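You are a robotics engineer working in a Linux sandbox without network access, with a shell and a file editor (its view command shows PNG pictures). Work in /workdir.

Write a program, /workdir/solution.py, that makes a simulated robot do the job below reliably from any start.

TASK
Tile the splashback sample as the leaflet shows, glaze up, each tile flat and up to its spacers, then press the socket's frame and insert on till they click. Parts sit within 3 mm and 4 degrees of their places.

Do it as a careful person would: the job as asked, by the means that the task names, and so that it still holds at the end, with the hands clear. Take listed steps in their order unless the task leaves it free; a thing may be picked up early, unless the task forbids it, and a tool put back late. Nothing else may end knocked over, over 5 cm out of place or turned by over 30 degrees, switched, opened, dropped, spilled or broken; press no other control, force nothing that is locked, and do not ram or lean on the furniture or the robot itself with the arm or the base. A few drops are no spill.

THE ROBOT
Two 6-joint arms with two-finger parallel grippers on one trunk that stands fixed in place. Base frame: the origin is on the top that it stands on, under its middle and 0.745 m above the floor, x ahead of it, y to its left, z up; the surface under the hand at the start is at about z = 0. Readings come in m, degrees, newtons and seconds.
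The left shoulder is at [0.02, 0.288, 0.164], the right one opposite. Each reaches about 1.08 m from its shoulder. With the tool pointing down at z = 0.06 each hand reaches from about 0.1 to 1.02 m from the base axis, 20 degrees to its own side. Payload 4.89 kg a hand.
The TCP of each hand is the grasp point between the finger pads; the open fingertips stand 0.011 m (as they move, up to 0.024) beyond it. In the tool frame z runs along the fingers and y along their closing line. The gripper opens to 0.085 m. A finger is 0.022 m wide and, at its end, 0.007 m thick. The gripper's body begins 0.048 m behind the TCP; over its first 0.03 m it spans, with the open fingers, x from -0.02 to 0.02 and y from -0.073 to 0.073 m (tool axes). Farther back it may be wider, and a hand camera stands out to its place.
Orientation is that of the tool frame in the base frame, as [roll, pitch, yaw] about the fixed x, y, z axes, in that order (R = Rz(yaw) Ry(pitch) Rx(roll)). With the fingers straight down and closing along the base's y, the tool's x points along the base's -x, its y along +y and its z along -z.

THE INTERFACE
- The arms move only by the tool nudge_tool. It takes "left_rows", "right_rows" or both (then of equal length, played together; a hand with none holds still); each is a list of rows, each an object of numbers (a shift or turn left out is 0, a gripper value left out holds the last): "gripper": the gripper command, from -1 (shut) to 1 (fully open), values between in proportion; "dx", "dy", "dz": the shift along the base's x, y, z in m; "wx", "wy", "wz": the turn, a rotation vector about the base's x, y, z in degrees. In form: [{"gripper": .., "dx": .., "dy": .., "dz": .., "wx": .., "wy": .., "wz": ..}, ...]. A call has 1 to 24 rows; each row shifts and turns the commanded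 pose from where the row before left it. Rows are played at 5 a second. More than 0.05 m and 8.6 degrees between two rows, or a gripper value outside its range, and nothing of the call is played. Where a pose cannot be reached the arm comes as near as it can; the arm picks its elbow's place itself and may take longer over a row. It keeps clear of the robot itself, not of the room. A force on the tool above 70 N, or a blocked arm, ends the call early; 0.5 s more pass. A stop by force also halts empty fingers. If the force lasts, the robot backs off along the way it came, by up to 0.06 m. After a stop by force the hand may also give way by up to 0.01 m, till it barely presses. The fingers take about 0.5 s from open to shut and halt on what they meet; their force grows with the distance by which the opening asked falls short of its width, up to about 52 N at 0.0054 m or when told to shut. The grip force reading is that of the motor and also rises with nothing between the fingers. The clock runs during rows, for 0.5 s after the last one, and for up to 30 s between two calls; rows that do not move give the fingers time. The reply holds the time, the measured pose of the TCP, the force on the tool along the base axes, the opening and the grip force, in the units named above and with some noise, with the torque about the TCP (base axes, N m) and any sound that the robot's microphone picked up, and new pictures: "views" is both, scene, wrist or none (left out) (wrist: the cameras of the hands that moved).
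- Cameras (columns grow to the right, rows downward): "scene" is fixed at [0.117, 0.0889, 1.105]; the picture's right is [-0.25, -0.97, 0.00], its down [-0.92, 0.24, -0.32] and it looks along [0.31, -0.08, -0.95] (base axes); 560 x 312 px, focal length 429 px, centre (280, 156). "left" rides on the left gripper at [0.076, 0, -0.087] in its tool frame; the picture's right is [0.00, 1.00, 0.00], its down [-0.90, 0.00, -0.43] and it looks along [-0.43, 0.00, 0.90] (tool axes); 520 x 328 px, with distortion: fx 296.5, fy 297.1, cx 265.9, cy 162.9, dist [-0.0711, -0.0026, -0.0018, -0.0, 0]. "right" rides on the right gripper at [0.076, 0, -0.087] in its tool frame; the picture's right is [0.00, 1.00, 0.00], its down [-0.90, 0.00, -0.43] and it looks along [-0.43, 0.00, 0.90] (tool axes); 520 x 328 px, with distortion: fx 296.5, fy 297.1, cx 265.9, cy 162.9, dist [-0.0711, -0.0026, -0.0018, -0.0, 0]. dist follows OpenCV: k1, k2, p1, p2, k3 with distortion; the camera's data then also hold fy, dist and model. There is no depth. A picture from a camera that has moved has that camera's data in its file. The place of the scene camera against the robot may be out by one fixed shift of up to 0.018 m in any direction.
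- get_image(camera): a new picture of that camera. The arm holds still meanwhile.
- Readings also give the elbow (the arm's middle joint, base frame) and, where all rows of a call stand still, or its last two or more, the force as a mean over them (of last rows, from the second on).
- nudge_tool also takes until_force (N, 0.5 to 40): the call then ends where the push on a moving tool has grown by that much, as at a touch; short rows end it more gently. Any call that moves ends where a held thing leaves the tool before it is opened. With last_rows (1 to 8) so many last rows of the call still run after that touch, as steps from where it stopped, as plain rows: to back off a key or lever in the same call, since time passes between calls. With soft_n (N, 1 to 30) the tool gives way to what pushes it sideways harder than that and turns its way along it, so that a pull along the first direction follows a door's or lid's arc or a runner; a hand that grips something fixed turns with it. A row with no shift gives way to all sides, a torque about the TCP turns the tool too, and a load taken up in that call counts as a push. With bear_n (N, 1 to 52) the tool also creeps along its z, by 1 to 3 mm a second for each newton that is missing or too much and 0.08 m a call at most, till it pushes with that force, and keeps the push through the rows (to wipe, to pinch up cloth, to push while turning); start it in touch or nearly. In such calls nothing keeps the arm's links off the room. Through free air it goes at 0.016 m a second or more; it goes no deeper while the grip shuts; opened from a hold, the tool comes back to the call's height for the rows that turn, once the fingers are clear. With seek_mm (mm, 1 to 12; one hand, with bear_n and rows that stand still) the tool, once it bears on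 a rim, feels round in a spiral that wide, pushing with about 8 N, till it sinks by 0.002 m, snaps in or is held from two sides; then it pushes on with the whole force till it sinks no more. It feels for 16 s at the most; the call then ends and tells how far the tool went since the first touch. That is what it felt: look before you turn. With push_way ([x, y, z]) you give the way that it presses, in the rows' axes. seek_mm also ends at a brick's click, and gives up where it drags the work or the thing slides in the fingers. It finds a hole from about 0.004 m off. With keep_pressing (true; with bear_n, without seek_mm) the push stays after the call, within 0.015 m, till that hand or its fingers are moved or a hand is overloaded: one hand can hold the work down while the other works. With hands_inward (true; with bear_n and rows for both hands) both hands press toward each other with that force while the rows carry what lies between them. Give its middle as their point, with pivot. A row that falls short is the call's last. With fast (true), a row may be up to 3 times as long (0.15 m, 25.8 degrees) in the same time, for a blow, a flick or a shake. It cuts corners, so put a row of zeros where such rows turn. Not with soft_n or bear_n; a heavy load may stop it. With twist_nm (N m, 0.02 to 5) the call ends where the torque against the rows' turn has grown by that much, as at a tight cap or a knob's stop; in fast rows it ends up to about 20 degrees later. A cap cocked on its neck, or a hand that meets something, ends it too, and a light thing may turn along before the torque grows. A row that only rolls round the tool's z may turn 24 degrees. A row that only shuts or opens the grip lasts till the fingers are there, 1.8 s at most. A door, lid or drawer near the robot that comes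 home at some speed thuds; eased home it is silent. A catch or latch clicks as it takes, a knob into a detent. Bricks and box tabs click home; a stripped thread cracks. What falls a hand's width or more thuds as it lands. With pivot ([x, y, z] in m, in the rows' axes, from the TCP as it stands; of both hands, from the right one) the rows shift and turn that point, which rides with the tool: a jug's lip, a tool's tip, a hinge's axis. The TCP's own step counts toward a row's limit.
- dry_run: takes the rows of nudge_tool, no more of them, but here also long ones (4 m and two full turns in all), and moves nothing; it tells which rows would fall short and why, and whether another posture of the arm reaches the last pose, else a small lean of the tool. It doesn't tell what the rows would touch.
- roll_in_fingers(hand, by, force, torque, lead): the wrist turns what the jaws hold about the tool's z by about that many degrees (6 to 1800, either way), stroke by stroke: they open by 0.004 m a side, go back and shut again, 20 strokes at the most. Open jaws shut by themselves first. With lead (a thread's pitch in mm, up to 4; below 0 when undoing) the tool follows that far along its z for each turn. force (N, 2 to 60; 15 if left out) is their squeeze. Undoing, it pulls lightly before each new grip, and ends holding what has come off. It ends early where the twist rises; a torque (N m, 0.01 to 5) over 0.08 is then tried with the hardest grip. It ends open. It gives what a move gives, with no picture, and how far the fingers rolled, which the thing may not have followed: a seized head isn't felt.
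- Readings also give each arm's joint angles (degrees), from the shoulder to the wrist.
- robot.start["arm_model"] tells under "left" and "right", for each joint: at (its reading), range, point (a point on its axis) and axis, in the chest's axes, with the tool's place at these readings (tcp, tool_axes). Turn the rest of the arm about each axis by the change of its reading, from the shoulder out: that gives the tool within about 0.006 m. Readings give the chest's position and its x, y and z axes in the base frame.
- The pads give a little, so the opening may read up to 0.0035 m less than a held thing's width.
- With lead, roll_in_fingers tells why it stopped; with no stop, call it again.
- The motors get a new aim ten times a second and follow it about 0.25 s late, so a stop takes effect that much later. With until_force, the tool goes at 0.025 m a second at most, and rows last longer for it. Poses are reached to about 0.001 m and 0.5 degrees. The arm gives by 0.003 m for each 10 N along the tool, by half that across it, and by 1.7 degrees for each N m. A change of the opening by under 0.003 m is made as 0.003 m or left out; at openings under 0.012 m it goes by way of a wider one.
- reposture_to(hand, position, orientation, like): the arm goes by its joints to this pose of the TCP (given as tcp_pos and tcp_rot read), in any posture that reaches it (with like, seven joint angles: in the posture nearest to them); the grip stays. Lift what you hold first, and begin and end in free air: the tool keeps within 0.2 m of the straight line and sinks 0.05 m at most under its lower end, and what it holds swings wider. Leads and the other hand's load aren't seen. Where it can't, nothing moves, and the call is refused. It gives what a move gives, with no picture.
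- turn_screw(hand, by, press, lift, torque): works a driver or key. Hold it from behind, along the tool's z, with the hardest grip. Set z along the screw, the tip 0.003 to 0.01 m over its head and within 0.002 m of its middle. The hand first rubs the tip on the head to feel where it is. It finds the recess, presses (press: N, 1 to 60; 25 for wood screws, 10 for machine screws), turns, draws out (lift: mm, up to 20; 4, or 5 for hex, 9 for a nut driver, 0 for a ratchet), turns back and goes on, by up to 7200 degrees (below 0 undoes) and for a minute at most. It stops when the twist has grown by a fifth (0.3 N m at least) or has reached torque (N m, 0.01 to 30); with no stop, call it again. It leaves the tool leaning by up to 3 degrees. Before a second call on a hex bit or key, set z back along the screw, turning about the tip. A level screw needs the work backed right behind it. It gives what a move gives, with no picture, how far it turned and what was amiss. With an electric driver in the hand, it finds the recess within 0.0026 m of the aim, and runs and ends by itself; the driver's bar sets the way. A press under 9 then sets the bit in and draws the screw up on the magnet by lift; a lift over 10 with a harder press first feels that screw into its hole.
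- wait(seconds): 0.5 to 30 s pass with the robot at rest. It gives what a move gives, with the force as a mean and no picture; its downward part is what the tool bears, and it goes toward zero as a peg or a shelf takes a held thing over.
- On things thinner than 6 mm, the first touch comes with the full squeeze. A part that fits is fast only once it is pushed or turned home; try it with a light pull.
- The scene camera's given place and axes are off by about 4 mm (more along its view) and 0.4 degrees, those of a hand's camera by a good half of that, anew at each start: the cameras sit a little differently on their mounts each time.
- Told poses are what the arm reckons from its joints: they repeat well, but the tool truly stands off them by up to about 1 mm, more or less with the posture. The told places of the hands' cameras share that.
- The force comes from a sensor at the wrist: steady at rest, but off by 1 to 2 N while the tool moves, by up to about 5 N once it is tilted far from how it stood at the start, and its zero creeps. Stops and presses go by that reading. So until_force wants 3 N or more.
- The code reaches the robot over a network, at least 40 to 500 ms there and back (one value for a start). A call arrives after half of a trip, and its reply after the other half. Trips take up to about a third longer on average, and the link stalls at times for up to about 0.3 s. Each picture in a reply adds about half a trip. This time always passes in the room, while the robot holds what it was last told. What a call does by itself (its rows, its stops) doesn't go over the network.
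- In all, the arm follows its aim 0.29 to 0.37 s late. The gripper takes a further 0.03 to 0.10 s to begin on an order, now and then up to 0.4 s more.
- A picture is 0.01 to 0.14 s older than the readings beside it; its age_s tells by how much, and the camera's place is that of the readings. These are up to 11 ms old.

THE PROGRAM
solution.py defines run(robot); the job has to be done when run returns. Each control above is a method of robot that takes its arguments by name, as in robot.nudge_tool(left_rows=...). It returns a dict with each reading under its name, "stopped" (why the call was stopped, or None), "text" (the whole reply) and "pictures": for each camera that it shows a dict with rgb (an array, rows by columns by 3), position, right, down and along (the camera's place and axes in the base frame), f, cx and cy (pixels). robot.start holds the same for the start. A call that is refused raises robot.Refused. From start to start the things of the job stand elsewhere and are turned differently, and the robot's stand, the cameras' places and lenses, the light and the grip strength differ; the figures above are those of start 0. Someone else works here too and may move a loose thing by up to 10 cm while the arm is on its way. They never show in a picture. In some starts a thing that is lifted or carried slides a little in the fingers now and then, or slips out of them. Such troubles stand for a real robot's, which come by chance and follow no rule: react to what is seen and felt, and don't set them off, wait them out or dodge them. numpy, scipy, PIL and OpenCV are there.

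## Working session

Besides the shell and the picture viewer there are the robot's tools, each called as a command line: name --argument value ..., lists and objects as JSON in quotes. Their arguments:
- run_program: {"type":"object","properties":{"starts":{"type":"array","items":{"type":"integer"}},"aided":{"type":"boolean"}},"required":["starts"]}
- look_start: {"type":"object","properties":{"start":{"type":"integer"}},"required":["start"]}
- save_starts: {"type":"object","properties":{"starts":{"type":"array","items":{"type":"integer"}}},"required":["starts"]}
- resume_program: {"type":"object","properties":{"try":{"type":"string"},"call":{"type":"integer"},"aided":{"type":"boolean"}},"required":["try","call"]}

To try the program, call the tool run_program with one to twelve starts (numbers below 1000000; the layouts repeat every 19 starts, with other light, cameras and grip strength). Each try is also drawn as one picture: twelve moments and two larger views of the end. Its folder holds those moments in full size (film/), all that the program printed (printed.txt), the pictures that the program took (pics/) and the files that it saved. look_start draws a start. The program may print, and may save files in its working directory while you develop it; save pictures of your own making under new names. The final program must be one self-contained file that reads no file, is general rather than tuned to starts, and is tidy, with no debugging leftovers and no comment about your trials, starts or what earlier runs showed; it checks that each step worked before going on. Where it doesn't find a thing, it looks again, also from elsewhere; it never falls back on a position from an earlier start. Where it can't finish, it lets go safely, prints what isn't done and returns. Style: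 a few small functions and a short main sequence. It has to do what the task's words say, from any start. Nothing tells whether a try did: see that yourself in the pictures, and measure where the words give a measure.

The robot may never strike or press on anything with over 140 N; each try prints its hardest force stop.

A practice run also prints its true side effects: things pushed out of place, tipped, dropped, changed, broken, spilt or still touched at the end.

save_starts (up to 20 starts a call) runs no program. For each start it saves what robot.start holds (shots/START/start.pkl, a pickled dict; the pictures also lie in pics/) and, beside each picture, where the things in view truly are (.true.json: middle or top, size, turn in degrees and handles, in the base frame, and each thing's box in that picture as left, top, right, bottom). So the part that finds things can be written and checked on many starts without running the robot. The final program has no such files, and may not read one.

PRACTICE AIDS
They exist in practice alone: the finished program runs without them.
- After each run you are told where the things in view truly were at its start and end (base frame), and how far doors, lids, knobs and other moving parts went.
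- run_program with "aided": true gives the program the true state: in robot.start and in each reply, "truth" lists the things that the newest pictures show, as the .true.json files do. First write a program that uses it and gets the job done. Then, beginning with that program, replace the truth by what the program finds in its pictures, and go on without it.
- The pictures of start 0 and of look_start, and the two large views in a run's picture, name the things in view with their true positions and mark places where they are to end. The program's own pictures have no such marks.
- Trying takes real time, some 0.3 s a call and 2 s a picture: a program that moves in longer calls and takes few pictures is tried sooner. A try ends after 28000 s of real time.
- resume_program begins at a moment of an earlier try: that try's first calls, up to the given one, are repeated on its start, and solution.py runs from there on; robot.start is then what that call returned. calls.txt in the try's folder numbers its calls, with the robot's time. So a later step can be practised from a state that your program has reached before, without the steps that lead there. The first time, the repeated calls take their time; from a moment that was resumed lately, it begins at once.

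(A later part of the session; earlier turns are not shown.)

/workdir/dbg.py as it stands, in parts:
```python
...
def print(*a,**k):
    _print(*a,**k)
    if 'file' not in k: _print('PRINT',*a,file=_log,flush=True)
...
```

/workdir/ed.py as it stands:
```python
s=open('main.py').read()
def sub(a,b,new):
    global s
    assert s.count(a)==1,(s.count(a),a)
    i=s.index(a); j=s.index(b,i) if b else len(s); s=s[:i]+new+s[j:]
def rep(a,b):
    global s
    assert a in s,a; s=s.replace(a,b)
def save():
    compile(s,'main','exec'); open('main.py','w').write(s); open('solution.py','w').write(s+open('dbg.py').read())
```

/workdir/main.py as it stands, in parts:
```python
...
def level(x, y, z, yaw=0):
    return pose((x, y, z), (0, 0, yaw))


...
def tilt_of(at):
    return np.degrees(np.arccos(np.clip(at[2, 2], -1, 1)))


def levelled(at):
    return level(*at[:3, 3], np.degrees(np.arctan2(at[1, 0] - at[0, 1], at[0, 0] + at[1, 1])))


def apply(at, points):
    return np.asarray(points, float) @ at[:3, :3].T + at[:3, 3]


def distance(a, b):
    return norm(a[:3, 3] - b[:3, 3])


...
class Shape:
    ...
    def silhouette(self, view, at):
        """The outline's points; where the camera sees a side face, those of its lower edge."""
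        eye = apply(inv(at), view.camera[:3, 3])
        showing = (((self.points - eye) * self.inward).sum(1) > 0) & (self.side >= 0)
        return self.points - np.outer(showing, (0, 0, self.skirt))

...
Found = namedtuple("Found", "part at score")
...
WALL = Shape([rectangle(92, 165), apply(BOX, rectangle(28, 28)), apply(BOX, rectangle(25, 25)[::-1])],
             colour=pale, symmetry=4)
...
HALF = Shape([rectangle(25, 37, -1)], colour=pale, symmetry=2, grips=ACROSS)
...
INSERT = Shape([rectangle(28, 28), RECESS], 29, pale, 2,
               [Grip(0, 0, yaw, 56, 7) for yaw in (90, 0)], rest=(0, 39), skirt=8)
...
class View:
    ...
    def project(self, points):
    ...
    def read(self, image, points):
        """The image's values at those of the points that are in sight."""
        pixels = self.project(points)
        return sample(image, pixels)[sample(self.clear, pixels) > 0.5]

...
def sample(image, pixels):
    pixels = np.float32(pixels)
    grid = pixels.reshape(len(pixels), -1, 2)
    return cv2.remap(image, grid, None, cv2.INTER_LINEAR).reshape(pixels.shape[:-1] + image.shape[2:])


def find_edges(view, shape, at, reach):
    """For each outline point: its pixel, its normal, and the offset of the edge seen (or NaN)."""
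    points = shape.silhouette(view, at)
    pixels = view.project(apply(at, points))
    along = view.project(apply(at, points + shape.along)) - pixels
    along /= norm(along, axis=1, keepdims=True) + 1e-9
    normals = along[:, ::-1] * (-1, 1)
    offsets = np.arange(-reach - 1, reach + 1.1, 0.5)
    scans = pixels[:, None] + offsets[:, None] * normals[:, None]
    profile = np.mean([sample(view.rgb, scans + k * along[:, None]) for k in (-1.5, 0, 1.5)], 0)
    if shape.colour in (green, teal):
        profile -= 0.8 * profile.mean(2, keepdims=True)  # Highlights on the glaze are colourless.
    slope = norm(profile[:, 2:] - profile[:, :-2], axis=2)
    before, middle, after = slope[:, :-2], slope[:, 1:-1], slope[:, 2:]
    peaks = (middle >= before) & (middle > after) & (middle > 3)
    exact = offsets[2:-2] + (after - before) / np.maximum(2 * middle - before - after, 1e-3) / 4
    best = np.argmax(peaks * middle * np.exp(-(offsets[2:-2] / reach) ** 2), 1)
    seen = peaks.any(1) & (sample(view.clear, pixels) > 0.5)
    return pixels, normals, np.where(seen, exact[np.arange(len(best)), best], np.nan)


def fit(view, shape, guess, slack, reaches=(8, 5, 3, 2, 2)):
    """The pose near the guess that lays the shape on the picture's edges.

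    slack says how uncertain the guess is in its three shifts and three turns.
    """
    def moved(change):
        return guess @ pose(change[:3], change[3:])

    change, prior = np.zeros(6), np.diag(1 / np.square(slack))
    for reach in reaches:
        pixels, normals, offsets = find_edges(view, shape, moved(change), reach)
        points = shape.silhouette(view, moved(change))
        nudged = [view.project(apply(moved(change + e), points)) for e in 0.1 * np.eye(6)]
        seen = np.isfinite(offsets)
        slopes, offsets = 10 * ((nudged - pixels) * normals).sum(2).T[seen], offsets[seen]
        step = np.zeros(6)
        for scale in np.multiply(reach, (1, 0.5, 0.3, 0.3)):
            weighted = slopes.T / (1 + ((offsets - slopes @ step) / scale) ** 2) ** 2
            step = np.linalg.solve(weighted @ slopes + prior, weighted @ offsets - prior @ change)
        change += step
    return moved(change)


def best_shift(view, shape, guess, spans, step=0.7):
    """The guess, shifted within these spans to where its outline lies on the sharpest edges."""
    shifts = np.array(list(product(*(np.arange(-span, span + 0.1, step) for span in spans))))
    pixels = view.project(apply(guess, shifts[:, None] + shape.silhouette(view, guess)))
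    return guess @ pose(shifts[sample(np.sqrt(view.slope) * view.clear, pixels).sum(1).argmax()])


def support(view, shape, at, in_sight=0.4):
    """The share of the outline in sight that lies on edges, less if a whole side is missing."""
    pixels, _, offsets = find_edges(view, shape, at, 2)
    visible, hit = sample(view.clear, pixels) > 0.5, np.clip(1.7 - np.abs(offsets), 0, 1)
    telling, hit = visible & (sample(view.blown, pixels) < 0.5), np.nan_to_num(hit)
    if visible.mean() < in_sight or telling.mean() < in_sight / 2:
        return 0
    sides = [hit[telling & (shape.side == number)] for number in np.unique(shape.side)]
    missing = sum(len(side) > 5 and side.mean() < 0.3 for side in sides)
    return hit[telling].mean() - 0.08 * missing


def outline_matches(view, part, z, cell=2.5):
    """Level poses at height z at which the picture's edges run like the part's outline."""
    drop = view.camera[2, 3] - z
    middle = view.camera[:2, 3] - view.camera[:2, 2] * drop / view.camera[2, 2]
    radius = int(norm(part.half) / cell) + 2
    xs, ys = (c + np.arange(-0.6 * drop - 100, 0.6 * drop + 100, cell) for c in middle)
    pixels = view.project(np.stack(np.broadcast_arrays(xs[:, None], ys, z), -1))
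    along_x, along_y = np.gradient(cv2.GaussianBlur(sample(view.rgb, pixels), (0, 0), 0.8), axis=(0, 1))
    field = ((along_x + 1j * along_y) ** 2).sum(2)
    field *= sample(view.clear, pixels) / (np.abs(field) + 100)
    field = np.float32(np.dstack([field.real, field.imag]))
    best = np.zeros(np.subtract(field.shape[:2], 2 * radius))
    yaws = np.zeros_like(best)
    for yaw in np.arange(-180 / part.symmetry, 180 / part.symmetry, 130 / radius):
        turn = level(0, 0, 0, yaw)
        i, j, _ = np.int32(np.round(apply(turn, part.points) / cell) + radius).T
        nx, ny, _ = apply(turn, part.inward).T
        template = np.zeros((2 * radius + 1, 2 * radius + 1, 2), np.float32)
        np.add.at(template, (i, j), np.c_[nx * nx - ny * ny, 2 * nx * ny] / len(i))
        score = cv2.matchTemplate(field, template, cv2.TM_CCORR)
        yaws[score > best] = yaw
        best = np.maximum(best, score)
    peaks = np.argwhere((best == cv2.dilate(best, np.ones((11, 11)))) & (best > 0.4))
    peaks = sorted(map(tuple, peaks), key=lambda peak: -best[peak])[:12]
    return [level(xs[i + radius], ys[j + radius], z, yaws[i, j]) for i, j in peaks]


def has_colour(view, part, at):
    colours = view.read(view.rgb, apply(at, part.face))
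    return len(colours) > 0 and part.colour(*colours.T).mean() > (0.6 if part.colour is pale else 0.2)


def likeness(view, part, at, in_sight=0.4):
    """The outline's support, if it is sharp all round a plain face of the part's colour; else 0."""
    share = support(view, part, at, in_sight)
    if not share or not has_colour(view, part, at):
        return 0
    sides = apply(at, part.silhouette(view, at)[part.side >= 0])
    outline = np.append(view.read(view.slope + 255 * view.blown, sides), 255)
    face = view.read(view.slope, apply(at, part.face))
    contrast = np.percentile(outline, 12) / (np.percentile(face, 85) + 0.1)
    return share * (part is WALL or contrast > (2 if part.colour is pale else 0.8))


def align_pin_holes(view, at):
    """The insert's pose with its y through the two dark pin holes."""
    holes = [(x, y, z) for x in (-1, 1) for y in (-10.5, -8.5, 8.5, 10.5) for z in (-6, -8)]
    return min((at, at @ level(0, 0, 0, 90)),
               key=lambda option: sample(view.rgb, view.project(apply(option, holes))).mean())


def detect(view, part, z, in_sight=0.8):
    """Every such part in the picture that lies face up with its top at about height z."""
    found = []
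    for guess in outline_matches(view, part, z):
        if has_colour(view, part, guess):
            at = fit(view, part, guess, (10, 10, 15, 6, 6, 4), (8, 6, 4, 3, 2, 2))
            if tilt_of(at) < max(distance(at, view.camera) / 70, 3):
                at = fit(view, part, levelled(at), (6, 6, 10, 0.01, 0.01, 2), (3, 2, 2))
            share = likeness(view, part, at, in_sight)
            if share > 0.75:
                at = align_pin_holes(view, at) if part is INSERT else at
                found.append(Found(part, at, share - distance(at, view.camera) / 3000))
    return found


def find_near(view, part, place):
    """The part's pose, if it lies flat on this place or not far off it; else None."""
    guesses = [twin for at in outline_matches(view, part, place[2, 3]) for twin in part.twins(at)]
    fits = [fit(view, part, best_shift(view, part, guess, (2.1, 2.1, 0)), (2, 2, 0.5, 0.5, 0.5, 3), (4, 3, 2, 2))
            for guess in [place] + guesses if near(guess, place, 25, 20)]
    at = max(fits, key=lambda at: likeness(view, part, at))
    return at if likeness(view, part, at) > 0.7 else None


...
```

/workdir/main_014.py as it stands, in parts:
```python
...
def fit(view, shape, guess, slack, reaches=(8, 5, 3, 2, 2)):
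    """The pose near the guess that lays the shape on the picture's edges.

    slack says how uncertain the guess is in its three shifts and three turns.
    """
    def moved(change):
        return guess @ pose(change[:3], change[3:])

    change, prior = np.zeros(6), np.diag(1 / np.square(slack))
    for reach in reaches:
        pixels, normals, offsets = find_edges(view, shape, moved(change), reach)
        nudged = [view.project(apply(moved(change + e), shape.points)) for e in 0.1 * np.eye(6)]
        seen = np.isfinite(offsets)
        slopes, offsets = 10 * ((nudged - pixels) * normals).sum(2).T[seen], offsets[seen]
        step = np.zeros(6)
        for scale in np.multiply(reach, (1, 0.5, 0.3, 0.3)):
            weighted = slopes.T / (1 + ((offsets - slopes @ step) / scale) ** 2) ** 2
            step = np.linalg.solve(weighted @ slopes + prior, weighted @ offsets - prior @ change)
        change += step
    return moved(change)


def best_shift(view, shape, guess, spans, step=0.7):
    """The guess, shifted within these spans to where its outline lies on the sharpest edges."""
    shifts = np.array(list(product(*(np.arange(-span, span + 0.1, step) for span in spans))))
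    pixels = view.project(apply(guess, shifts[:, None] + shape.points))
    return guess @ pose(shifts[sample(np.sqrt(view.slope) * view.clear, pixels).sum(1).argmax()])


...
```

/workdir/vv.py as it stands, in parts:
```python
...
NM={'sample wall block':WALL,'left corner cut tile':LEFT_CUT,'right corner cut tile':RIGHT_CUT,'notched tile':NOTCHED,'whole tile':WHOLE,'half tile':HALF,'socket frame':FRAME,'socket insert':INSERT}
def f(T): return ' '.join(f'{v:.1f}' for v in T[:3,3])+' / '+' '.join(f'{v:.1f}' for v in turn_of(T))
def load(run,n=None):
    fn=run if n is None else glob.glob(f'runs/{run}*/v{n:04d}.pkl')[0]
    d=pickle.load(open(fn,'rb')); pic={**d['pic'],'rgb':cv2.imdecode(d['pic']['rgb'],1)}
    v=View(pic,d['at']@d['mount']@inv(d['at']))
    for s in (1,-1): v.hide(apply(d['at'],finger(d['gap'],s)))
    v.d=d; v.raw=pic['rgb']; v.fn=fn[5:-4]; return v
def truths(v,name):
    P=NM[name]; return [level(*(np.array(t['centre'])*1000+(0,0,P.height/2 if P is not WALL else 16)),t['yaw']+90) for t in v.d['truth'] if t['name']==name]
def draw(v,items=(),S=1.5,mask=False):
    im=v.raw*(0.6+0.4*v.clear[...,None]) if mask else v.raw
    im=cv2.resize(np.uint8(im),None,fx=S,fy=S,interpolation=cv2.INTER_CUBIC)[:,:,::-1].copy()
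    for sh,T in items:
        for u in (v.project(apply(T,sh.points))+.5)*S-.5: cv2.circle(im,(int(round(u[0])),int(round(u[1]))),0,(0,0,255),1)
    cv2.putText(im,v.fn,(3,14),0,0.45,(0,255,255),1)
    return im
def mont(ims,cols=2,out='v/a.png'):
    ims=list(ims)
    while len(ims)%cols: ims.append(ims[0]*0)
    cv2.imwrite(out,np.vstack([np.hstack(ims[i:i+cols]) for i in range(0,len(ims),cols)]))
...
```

View /workdir/v/a.png

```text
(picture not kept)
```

```bash
cd /workdir && python3 why.py insert 014_start1:28,22 014_start3:457,460 015_start21:40,75 015_start27:83 015_start28:48 015_start30:48,83 015_start25:48 015_start26:48,83 015_start33:48 015_start24:48 2>&1 | cut -c1-170
```

```text
014_start1/v0028 205.9 114.2 32.6 / -10.5 -10.8 84.8 col True True [254.5 254.4 254.1] sup 0.99 0.99 con [50.  59.2] [1.1 1.6]
014_start1/v0022 197.8 96.1 10.9 / -3.3 -10.7 80.8 col True True [245.6 245.9 243.2] sup 0.94 0.94 con [42.2 54.9] [5.  8.6]
014_start3/v0457 222.0 -138.4 38.1 / 0.0 -0.0 71.1 col True True [116.5 123.7 122.7] sup 1.0 1.0 con [32.  48.4] [1.8 2.7]
014_start3/v0460 223.3 -135.8 36.7 / -3.9 4.3 70.6 col True True [144.3 152.2 149.6] sup 0.9 0.9 con [30.  47.6] [1.7 2.8]
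015_start21/v0040 223.3 121.0 36.2 / 5.0 0.3 1.9 col True True [194.  193.5 189.1] sup 0.86 0.86 con [38.2 51.6] [1.9 2.5]
015_start21/v0075 222.3 123.5 37.9 / 0.0 -0.0 1.9 col True True [175.5 175.7 173.6] sup 1.0 1.0 con [43.6 51.6] [1.2 1.7]
015_start27/v0083 151.8 -77.1 32.9 / 0.7 -12.5 6.5 col True True [130.5 127.  120.1] sup 0.99 0.99 con [31.5 37.4] [1.3 2.1]
015_start28/v0048 269.5 -99.6 35.5 / 4.1 -5.9 77.8 col True True [179.  181.3 173.9] sup 0.91 0.91 con [54.6 72.2] [1.6 2.4]
015_start30/v0048 170.7 -104.2 35.6 / 4.1 -17.7 -25.6 col True True [154.2 150.4 150.3] sup 1.0 1.0 con [32.6 43. ] [1.3 3.3]
015_start30/v0083 171.5 -104.2 36.0 / -9.8 -15.2 63.9 col True True [171.4 168.9 169.8] sup 1.0 1.0 con [33.1 48.3] [2.  2.7]
Traceback (most recent call last):
  File "/workdir/why.py", line 6, in <module>
    v=load(r,int(n))
  File "/workdir/vv.py", line 8, in load
    fn=run if n is None else glob.glob(f'runs/{run}*/v{n:04d}.pkl')[0]
                             ~~~~~~~~~~~~~~~~~~~~~~~~~~~~~~~~~~~~~~^^^
IndexError: list index out of range
```

View /workdir/v/a.png

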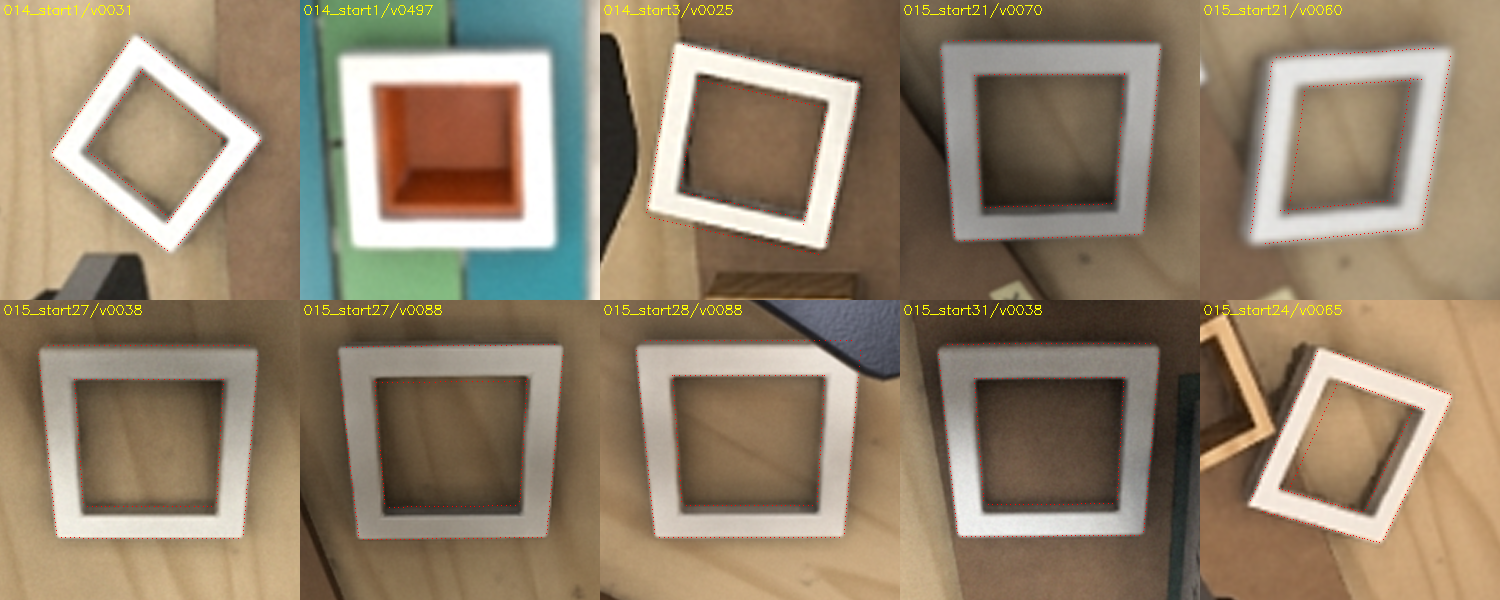

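```bash
cd /workdir && python3 why.py insert 014_start1:28,22 014_start3:457,460 015_start21:40,75 015_start27:83 015_start28:48 015_start30:48,83 >/dev/null 2>&1
```

```text
(no output)
```

View /workdir/v/a.png

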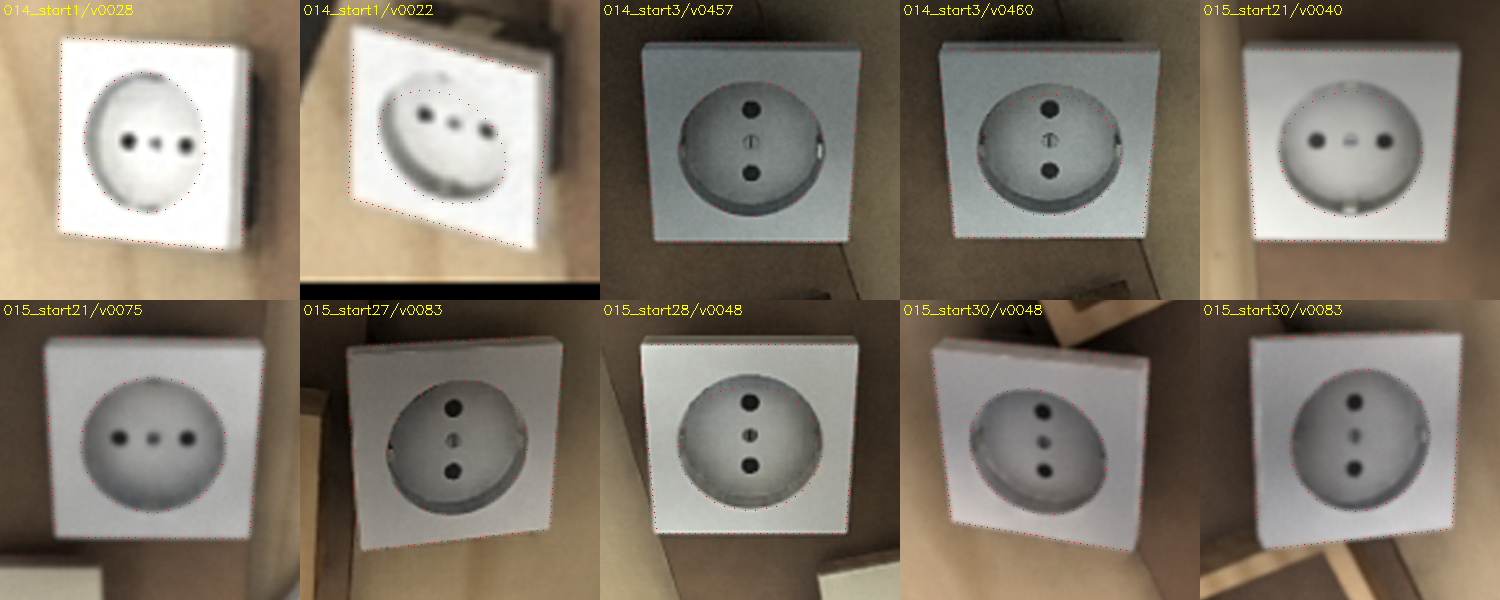

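```bash
cd /workdir && python3 - <<'EOF'
from ed import *
sub("def find_edges(","def fit(",'''def scan_edges(view, shape, at, points, reach):
    """For each outline point: its pixel, its normal, and the offset of the edge seen (or inf)."""
    pixels = view.project(apply(at, points))
    along = view.project(apply(at, points + shape.along)) - pixels
    along /= norm(along, axis=1, keepdims=True) + 1e-9
    normals = along[:, ::-1] * (-1, 1)
    offsets = np.arange(-reach - 1, reach + 1.1, 0.5)
    scans = pixels[:, None] + offsets[:, None] * normals[:, None]
    profile = np.mean([sample(view.rgb, scans + k * along[:, None]) for k in (-1.5, 0, 1.5)], 0)
    if shape.colour in (green, teal):
        profile -= 0.8 * profile.mean(2, keepdims=True)  # Highlights on the glaze are colourless.
    slope = norm(profile[:, 2:] - profile[:, :-2], axis=2)
    before, middle, after = slope[:, :-2], slope[:, 1:-1], slope[:, 2:]
    peaks = (middle >= before) & (middle > after) & (middle > 3)
    exact = offsets[2:-2] + (after - before) / np.maximum(2 * middle - before - after, 1e-3) / 4
    best = np.argmax(peaks * middle * np.exp(-(offsets[2:-2] / reach) ** 2), 1)
    seen = peaks.any(1) & (sample(view.clear, pixels) > 0.5)
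    return pixels, normals, np.where(seen, exact[np.arange(len(best)), best], np.inf)


def find_edges(view, shape, at, reach):
    """Scan the outline. A side face shows by either of its edges, so wide scans leave it out."""
    pixels, normals, offsets = scan_edges(view, shape, at, shape.points, reach)
    if shape.skirt:
        lower, _, lower_offsets = scan_edges(view, shape, at, shape.silhouette(view, at), reach)
        offsets = np.where(np.abs(lower_offsets) < np.abs(offsets), lower_offsets, offsets)
        offsets[(np.abs(((lower - pixels) * normals).sum(1)) > 1.5) & (reach > 2)] = np.inf
    return pixels, normals, offsets


''')
rep('''        points = shape.silhouette(view, moved(change))
        nudged = [view.project(apply(moved(change + e), points)) for e in 0.1 * np.eye(6)]
''','''        nudged = [view.project(apply(moved(change + e), shape.points)) for e in 0.1 * np.eye(6)]
''')
rep("shifts[:, None] + shape.silhouette(view, guess)))","shifts[:, None] + shape.points))")
sub("def support(","def outline_matches",'''def support(view, shape, at, in_sight=0.4):
    """The share of the outline in sight that lies on edges, less if a whole side is missing."""
    pixels, _, offsets = find_edges(view, shape, at, 2)
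    visible = sample(view.clear, pixels) > 0.5
    if visible.mean() < in_sight:
        return 0
    hit = np.clip(1.7 - np.abs(offsets), 0.6 * sample(view.blown, pixels), 1)
    sides = [hit[visible & (shape.side == number)] for number in np.unique(shape.side)]
    missing = sum(len(side) > 5 and side.mean() < 0.3 for side in sides)
    return hit[visible].mean() - 0.08 * missing


''')
sub("def likeness(","def find_near",'''def likeness(view, part, at, in_sight=0.4):
    """The outline's support, if it is sharp all round a plain face of the part's colour; else 0."""
    share = support(view, part, at, in_sight)
    if not share or not has_colour(view, part, at):
        return 0
    pixels = view.project(apply(at, [part.points, part.silhouette(view, at)]))[:, part.side >= 0]
    outline = sample(view.slope + 255 * (view.blown + 1 - view.clear), pixels).max(0)
    face = view.read(view.slope, apply(at, part.face))
    contrast = np.percentile(outline, 12) / (np.percentile(face, 80) + 0.1)
    return share * (part is WALL or contrast > (2 if part.colour is pale else 0.8))


def align_pin_holes(view, at):
    """The insert's pose with its y through the two dark pin holes; None if there are none."""
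    def paleness(option):
        patches = [[(x, y + dy, -7) for x in range(-4, 5) for dy in range(-4, 5)] for y in (-9.5, 9.5)]
        grey = sample(view.rgb, view.project(apply(option, patches))).mean(2)
        return (grey.min(1) / (np.percentile(grey, 75) + 1)).max()

    at = min((at, at @ level(0, 0, 0, 90)), key=paleness)
    return at if paleness(at) < 0.7 else None


def detect(view, part, z, in_sight=0.8):
    """Every such part in the picture that lies face up with its top at about height z."""
    found = []
    for guess in outline_matches(view, part, z):
        if not has_colour(view, part, guess):
            continue
        free = fit(view, part, guess, (10, 10, 15, 6, 6, 4), (8, 6, 4, 3, 2, 2))
        flat = fit(view, part, levelled(free), (6, 6, 10, 0.01, 0.01, 2), (4, 3, 2, 2))
        doubt = 0.05 if tilt_of(free) < max(distance(free, view.camera) / 50, 3) else 0
        at = free if support(view, part, free) - doubt > support(view, part, flat) else flat
        share = likeness(view, part, at, in_sight)
        if part is INSERT:
            at = align_pin_holes(view, at)
        if share > 0.75 and at is not None and at[2, 3] > part.height - 15:
            found.append(Found(part, at, share - distance(at, view.camera) / 3000))
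    return found


''')
save()
EOF
python3 ev.py 014,015 socket 12
```

```text
socket frame far {'ok': 66, 'FALSE': 5} rms [2.1 4.4 0.4 2.5 8.5] minscore 7.4
     FALSE 014_start1/v0543 376.1 -52.8 37.9 / 9.5 35.2 3.9 0.69
     FALSE 014_start1/v0546 370.2 191.8 8.7 / 10.4 -24.4 -3.0 0.65
     FALSE 014_start1/v0586 382.8 -32.5 10.5 / 11.7 14.4 4.5 0.71
     FALSE 014_start1/v0589 384.2 217.0 3.6 / 6.5 11.9 2.4 0.66
     FALSE 014_start1/v0589 383.5 212.3 6.4 / 9.0 12.1 4.4 0.67
     ok 015_start21/v0025 [  5.4 -12.4   0.2  -5.    8.2]
     ok 015_start30/v0028 [  6.  -13.7   0.6  -6.    8. ]
socket frame near {'ok': 24} rms [0.7 0.8 0.3 0.3 9.3] minscore 9.0
socket insert far {'ok': 55, 'MISS': 11} rms [1.9 2.7 0.4 1.4 8.4] minscore 7.2
     MISS 014_start1/v0395 14
     MISS 014_start1/v0500 13
     MISS 014_start1/v0543 13
     MISS 014_start1/v0546 13
     MISS 014_start1/v0569 13
     MISS 014_start1/v0589 13
     MISS 014_start1/v0612 13
     MISS 014_start1/v0615 13
     MISS 014_start1/v0638 13
     MISS 015_start21/v0022 0
     MISS 015_start30/v0062 18
socket insert near {'ok': 32} rms [0.7 0.9 0.3 0.2 9.3] minscore 9.3
```

```bash
cd /workdir && cat > why.py <<'EOF'
from vv import *
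name=[n for n in NM if sys.argv[1] in n][0]; P=NM[name]; L=[]
for a in sys.argv[2:]:
  r,ns=a.split(':')
  for n in ns.split(','):
    v=load(r,int(n))
    for T in truths(v,name):
      if len(v.read(v.slope,apply(T,P.points)))<0.7*len(P.points): continue
      if any(norm((o.at-T)[:2,3])<10 for o in detect(v,P,22)) and P is HALF: continue
      G=[g for g in outline_matches(v,P,22 if T[2,3]<50 else 64) if norm((g-T)[:2,3])<20]; it=[]
      if not G: print(v.fn,'no outline match')
      for g in G[:1]:
        free=fit(v,P,g,(10,10,15,6,6,4),(8,6,4,3,2,2)); flat=fit(v,P,levelled(free),(6,6,10,.01,.01,2),(4,3,2,2))
        at=free if support(v,P,free)-.05>support(v,P,flat) else flat
        print(v.fn,f(at),'col',has_colour(v,P,g),np.median(v.read(v.rgb,apply(at,P.face)),0).round(),'sup %.2f %.2f like %.2f'%(support(v,P,free),support(v,P,flat),likeness(v,P,at)),P is INSERT and align_pin_holes(v,at) is not None); it=[at]
      c=v.project(T[:3,3]); R=int(np.abs(v.project(apply(T,P.points))-c).max()*1.3)+3; S=120/R
      im=cv2.warpAffine(v.raw[:,:,::-1],np.float32([[S,0,120-S*c[0]],[0,S,120-S*c[1]]]),(240,240),flags=cv2.INTER_CUBIC)
      for at in it:
        for u in (v.project(apply(at,P.points))-c)*S+120: cv2.circle(im,(int(round(u[0])),int(round(u[1]))),0,(0,0,255),1)
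      cv2.putText(im,v.fn,(3,14),0,0.45,(0,255,255),1); L.append(im)
mont(L,min(6,len(L)))
EOF
python3 why.py insert 014_start1:395,500,543,569 015_start21:22 015_start30:62
```

```text
014_start1/v0395 213.6 111.2 44.9 / -0.0 0.0 86.6 col True [254. 254. 254.] sup 0.90 0.91 like 0.00 False
014_start1/v0500 210.4 112.6 40.0 / -5.3 -2.1 86.9 col True [255. 254. 254.] sup 0.95 0.90 like 0.00 True
014_start1/v0543 205.5 118.2 21.1 / 0.0 0.0 -4.3 col True [255. 255. 254.] sup 0.84 0.84 like 0.00 False
014_start1/v0569 213.0 111.8 43.6 / -0.0 0.0 86.3 col True [255. 254. 254.] sup 0.95 0.91 like 0.00 True
015_start21/v0022 223.4 123.3 38.1 / -0.0 -0.0 2.2 col True [254. 254. 249.] sup 0.99 0.99 like 0.99 False
015_start30/v0062 176.1 -105.3 36.3 / 0.0 -0.0 70.2 col True [212. 210. 211.] sup 0.81 0.80 like 0.00 True
```

View /workdir/v/a.png

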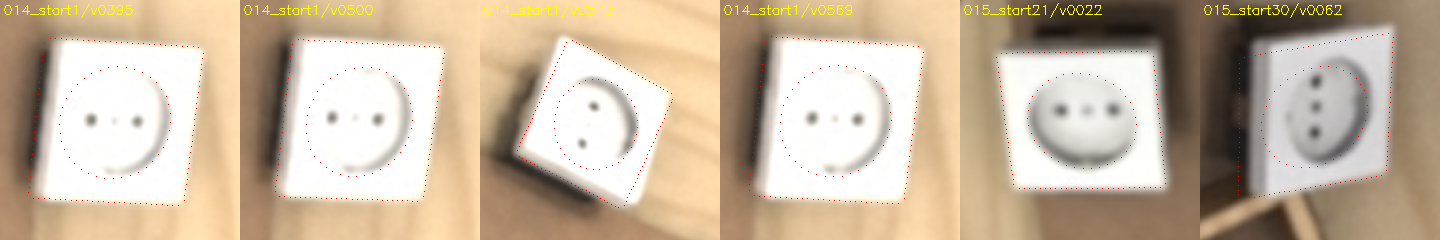

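```bash
cd /workdir && python3 - <<'EOF'
from ed import *
rep("(part is WALL or contrast","(part in (WALL, INSERT) or contrast")
rep("paleness(at) < 0.7","paleness(at) < 0.82")
save()
EOF
time python3 ev.py 014,015 socket,tile 7
```

```text
left corner cut tile far {'ok': 63, 'FALSE': 9, 'MISS': 1} rms [ 5.3 15.5  0.8  4.5  8.3] minscore 6.5
     ok 014_start1/v0292 [ 7.2 29.8 -1.5  9.6  8.8]
     ok 014_start1/v0395 [ 7.4 30.2 -1.4  9.7  8.8]
     FALSE 014_start1/v0497 421.3 -18.9 98.4 / 0.0 -0.0 179.9 0.64
     ok 014_start1/v0500 [ 7.6 31.2 -1.3  9.1  8.2]
     ok 014_start1/v0520 [13.3 28.  -1.7  6.9  7.2]
     ok 014_start1/v0523 [ 6.6 24.1 -1.7  9.8  7.3]
     ok 014_start1/v0546 [ 6.2 32.3 -1.1 10.3  8.2]
left corner cut tile near {'ok': 2} rms [0.7 0.4 0.4 0.  9.2] minscore 9.1
right corner cut tile far {'ok': 63, 'MISS': 3, 'FALSE': 7} rms [ 6.2 14.6  0.7  4.9  8.2] minscore 6.7
     MISS 014_start1/v0286 0
     MISS 014_start1/v0389 0
     ok 014_start1/v0497 [ 4.5 22.  -0.6  0.   6.8]
     ok 014_start1/v0520 [ 4.1 14.8  1.7 14.8  7.1]
     ok 014_start1/v0543 [ 1.4 20.4 -1.2  9.7  7.5]
     ok 014_start1/v0546 [ 5.9 31.5  1.5  9.7  8.3]
     ok 014_start1/v0549 [16.1 32.7  1.3  7.2  8.3]
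right corner cut tile near {'ok': 2} rms [0.5 0.5 0.3 0.  9.2] minscore 9.1
notched tile far {'ok': 59, 'FALSE': 5, 'MISS': 6} rms [1.2 3.5 0.3 2.4 8.2] minscore 6.2
     FALSE 014_start1/v0514 379.0 -35.9 57.4 / -2.7 9.3 178.8 0.65
     MISS 014_start1/v0517 0
     FALSE 014_start1/v0517 483.6 61.4 64.4 / 3.2 0.8 1.2 0.7
     MISS 014_start1/v0520 0
     MISS 014_start1/v0566 0
     FALSE 014_start1/v0583 379.6 -30.8 55.2 / -4.1 3.9 179.9 0.63
     MISS 014_start1/v0586 0
notched tile near {'ok': 3} rms [0.8 0.3 0.3 0.  9.2] minscore 9.0
whole tile far {'ok': 61, 'FALSE': 211, 'MISS': 2} rms [3.7 6.3 0.5 2.8 8.5] minscore 6.6
     FALSE 014_start1/v0031 391.3 -244.3 22.0 / -0.0 0.0 -0.0 0.72
     FALSE 014_start1/v0031 391.2 -244.1 22.7 / -0.0 0.0 0.0 0.72
     FALSE 014_start1/v0034 390.9 -243.8 22.2 / 0.0 0.0 -0.1 0.73
     FALSE 014_start1/v0034 390.9 -243.6 22.7 / 0.0 0.0 -0.1 0.73
     FALSE 014_start1/v0289 375.7 -24.0 72.2 / -20.7 -2.9 -0.9 0.71
     FALSE 014_start1/v0289 482.5 -30.5 59.6 / -0.0 -0.0 -1.5 0.71
     FALSE 014_start1/v0289 482.6 -19.1 60.1 / -0.0 -0.0 -1.5 0.73
whole tile near {'ok': 3} rms [0.7 0.5 0.3 0.  9.2] minscore 9.1
half tile far {'ok': 265, 'FALSE': 106, 'MISS': 2} rms [3.1 5.  0.6 2.  8.6] minscore 8.2
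     FALSE 014_start1/v0022 211.7 125.6 49.7 / 17.2 -4.9 -11.6 0.82
     FALSE 014_start1/v0031 210.8 -128.2 52.1 / -6.8 -0.6 51.3 0.82
     FALSE 014_start1/v0031 211.7 -127.5 55.2 / -7.7 -2.3 51.6 0.82
     FALSE 014_start1/v0034 210.0 -141.7 49.9 / 0.0 0.0 -39.1 0.81
     FALSE 014_start1/v0034 221.8 -150.6 65.6 / 13.5 1.1 -40.6 0.81
     FALSE 014_start1/v0286 219.4 -154.6 55.4 / 6.8 5.4 -38.9 0.81
     FALSE 014_start1/v0289 212.8 -133.3 57.4 / -7.2 -2.4 51.4 0.8
half tile near {'ok': 13, 'FALSE': 14} rms [0.8 1.  0.4 0.  9.4] minscore 9.3
     FALSE 014_start1/v0195 372.7 205.0 17.8 / 0.0 0.0 -89.9 0.91
     FALSE 014_start1/v0195 372.7 204.8 17.6 / 0.0 0.0 -89.9 0.91
     FALSE 014_start1/v0326 215.6 -156.4 32.7 / 2.3 -4.3 -39.2 0.91
     FALSE 014_start1/v0326 195.0 -155.5 25.4 / -0.3 -4.4 50.6 0.92
     FALSE 014_start1/v0326 373.8 -78.0 11.4 / -0.0 0.0 89.8 0.89
     FALSE 014_start1/v0326 206.6 -134.8 7.5 / 7.0 5.5 -39.5 0.86
     FALSE 014_start1/v0326 198.0 -157.5 29.6 / -1.8 -4.7 50.7 0.91
socket frame far {'ok': 66, 'FALSE': 5} rms [2.1 4.4 0.4 2.5 8.5] minscore 7.4
     FALSE 014_start1/v0543 376.1 -52.8 37.9 / 9.5 35.2 3.9 0.69
     FALSE 014_start1/v0546 370.2 191.8 8.7 / 10.4 -24.4 -3.0 0.65
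     FALSE 014_start1/v0586 382.8 -32.5 10.5 / 11.7 14.4 4.5 0.71
     FALSE 014_start1/v0589 384.2 217.0 3.6 / 6.5 11.9 2.4 0.66
     FALSE 014_start1/v0589 383.5 212.3 6.4 / 9.0 12.1 4.4 0.67
     ok 015_start21/v0025 [  5.4 -12.4   0.2  -5.    8.2]
     ok 015_start30/v0028 [  6.  -13.7   0.6  -6.    8. ]
socket frame near {'ok': 24} rms [0.7 0.8 0.3 0.3 9.3] minscore 9.0
socket insert far {'ok': 66, 'FALSE': 13} rms [2.7 4.  0.8 3.9 8.3] minscore 6.4
     FALSE 014_start1/v0022 219.9 141.7 64.6 / -9.9 -3.8 81.2 0.64
     ok 014_start1/v0395 [  5.6  11.4   0.6 -14.    7.7]
     FALSE 014_start1/v0497 580.8 -89.7 61.7 / 5.6 -10.0 3.0 0.62
     ok 014_start1/v0543 [ 11.  -16.6  -0.2   1.    6.8]
     ok 014_start1/v0569 [  5.2  10.1   0.3 -13.    7.8]
     FALSE 014_start3/v0149 237.6 -173.3 82.2 / 0.0 -0.0 -18.7 0.61
     FALSE 015_start23/v0060 573.8 -73.3 64.8 / -26.0 5.7 175.6 0.62
socket insert near {'ok': 32} rms [0.7 0.9 0.3 0.2 9.3] minscore 9.3
real	6m59.920s
user	13m28.543s
sys	0m0.335s
```

```bash
cd /workdir && cat > fp.py <<'EOF'
from vv import *
L=[]
for a in sys.argv[1:]:
  nm,r,n=a.split(':'); name=[k for k in NM if nm in k][0]; P=NM[name]; v=load(r,int(n)); far=v.d['at'][2,3]>200
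  F=[o for z in (22,64) for o in detect(v,P,z,.8 if far else .6) if all(norm((o.at-T)[:2,3])>25 for T in truths(v,name))]
  for o in F: print(a,f(o.at),round(o.score,2),np.median(v.read(v.rgb,apply(o.at,P.face)),0).round())
  L.append(draw(v,[(P,o.at) for o in F],S=1))
mont(L,min(3,len(L)))
EOF
python3 fp.py half:014_start1:195 half:014_start1:326 half:014_start1:31
```

```text
half:014_start1:195 372.7 204.8 17.6 / 0.0 0.0 -89.9 0.91 [116. 104.  89.]
half:014_start1:326 206.6 -134.8 7.5 / 7.0 5.5 -39.5 0.86 [254. 254. 254.]
half:014_start1:326 198.0 -157.5 29.6 / -1.8 -4.7 50.7 0.91 [255. 255. 255.]
half:014_start1:326 373.8 -77.8 11.2 / -0.0 0.0 89.9 0.89 [160. 151. 147.]
half:014_start1:31 210.8 -128.2 52.1 / -6.8 -0.6 51.3 0.82 [189. 185. 178.]
half:014_start1:31 211.7 -127.5 55.2 / -7.7 -2.3 51.6 0.82 [192. 188. 180.]
```

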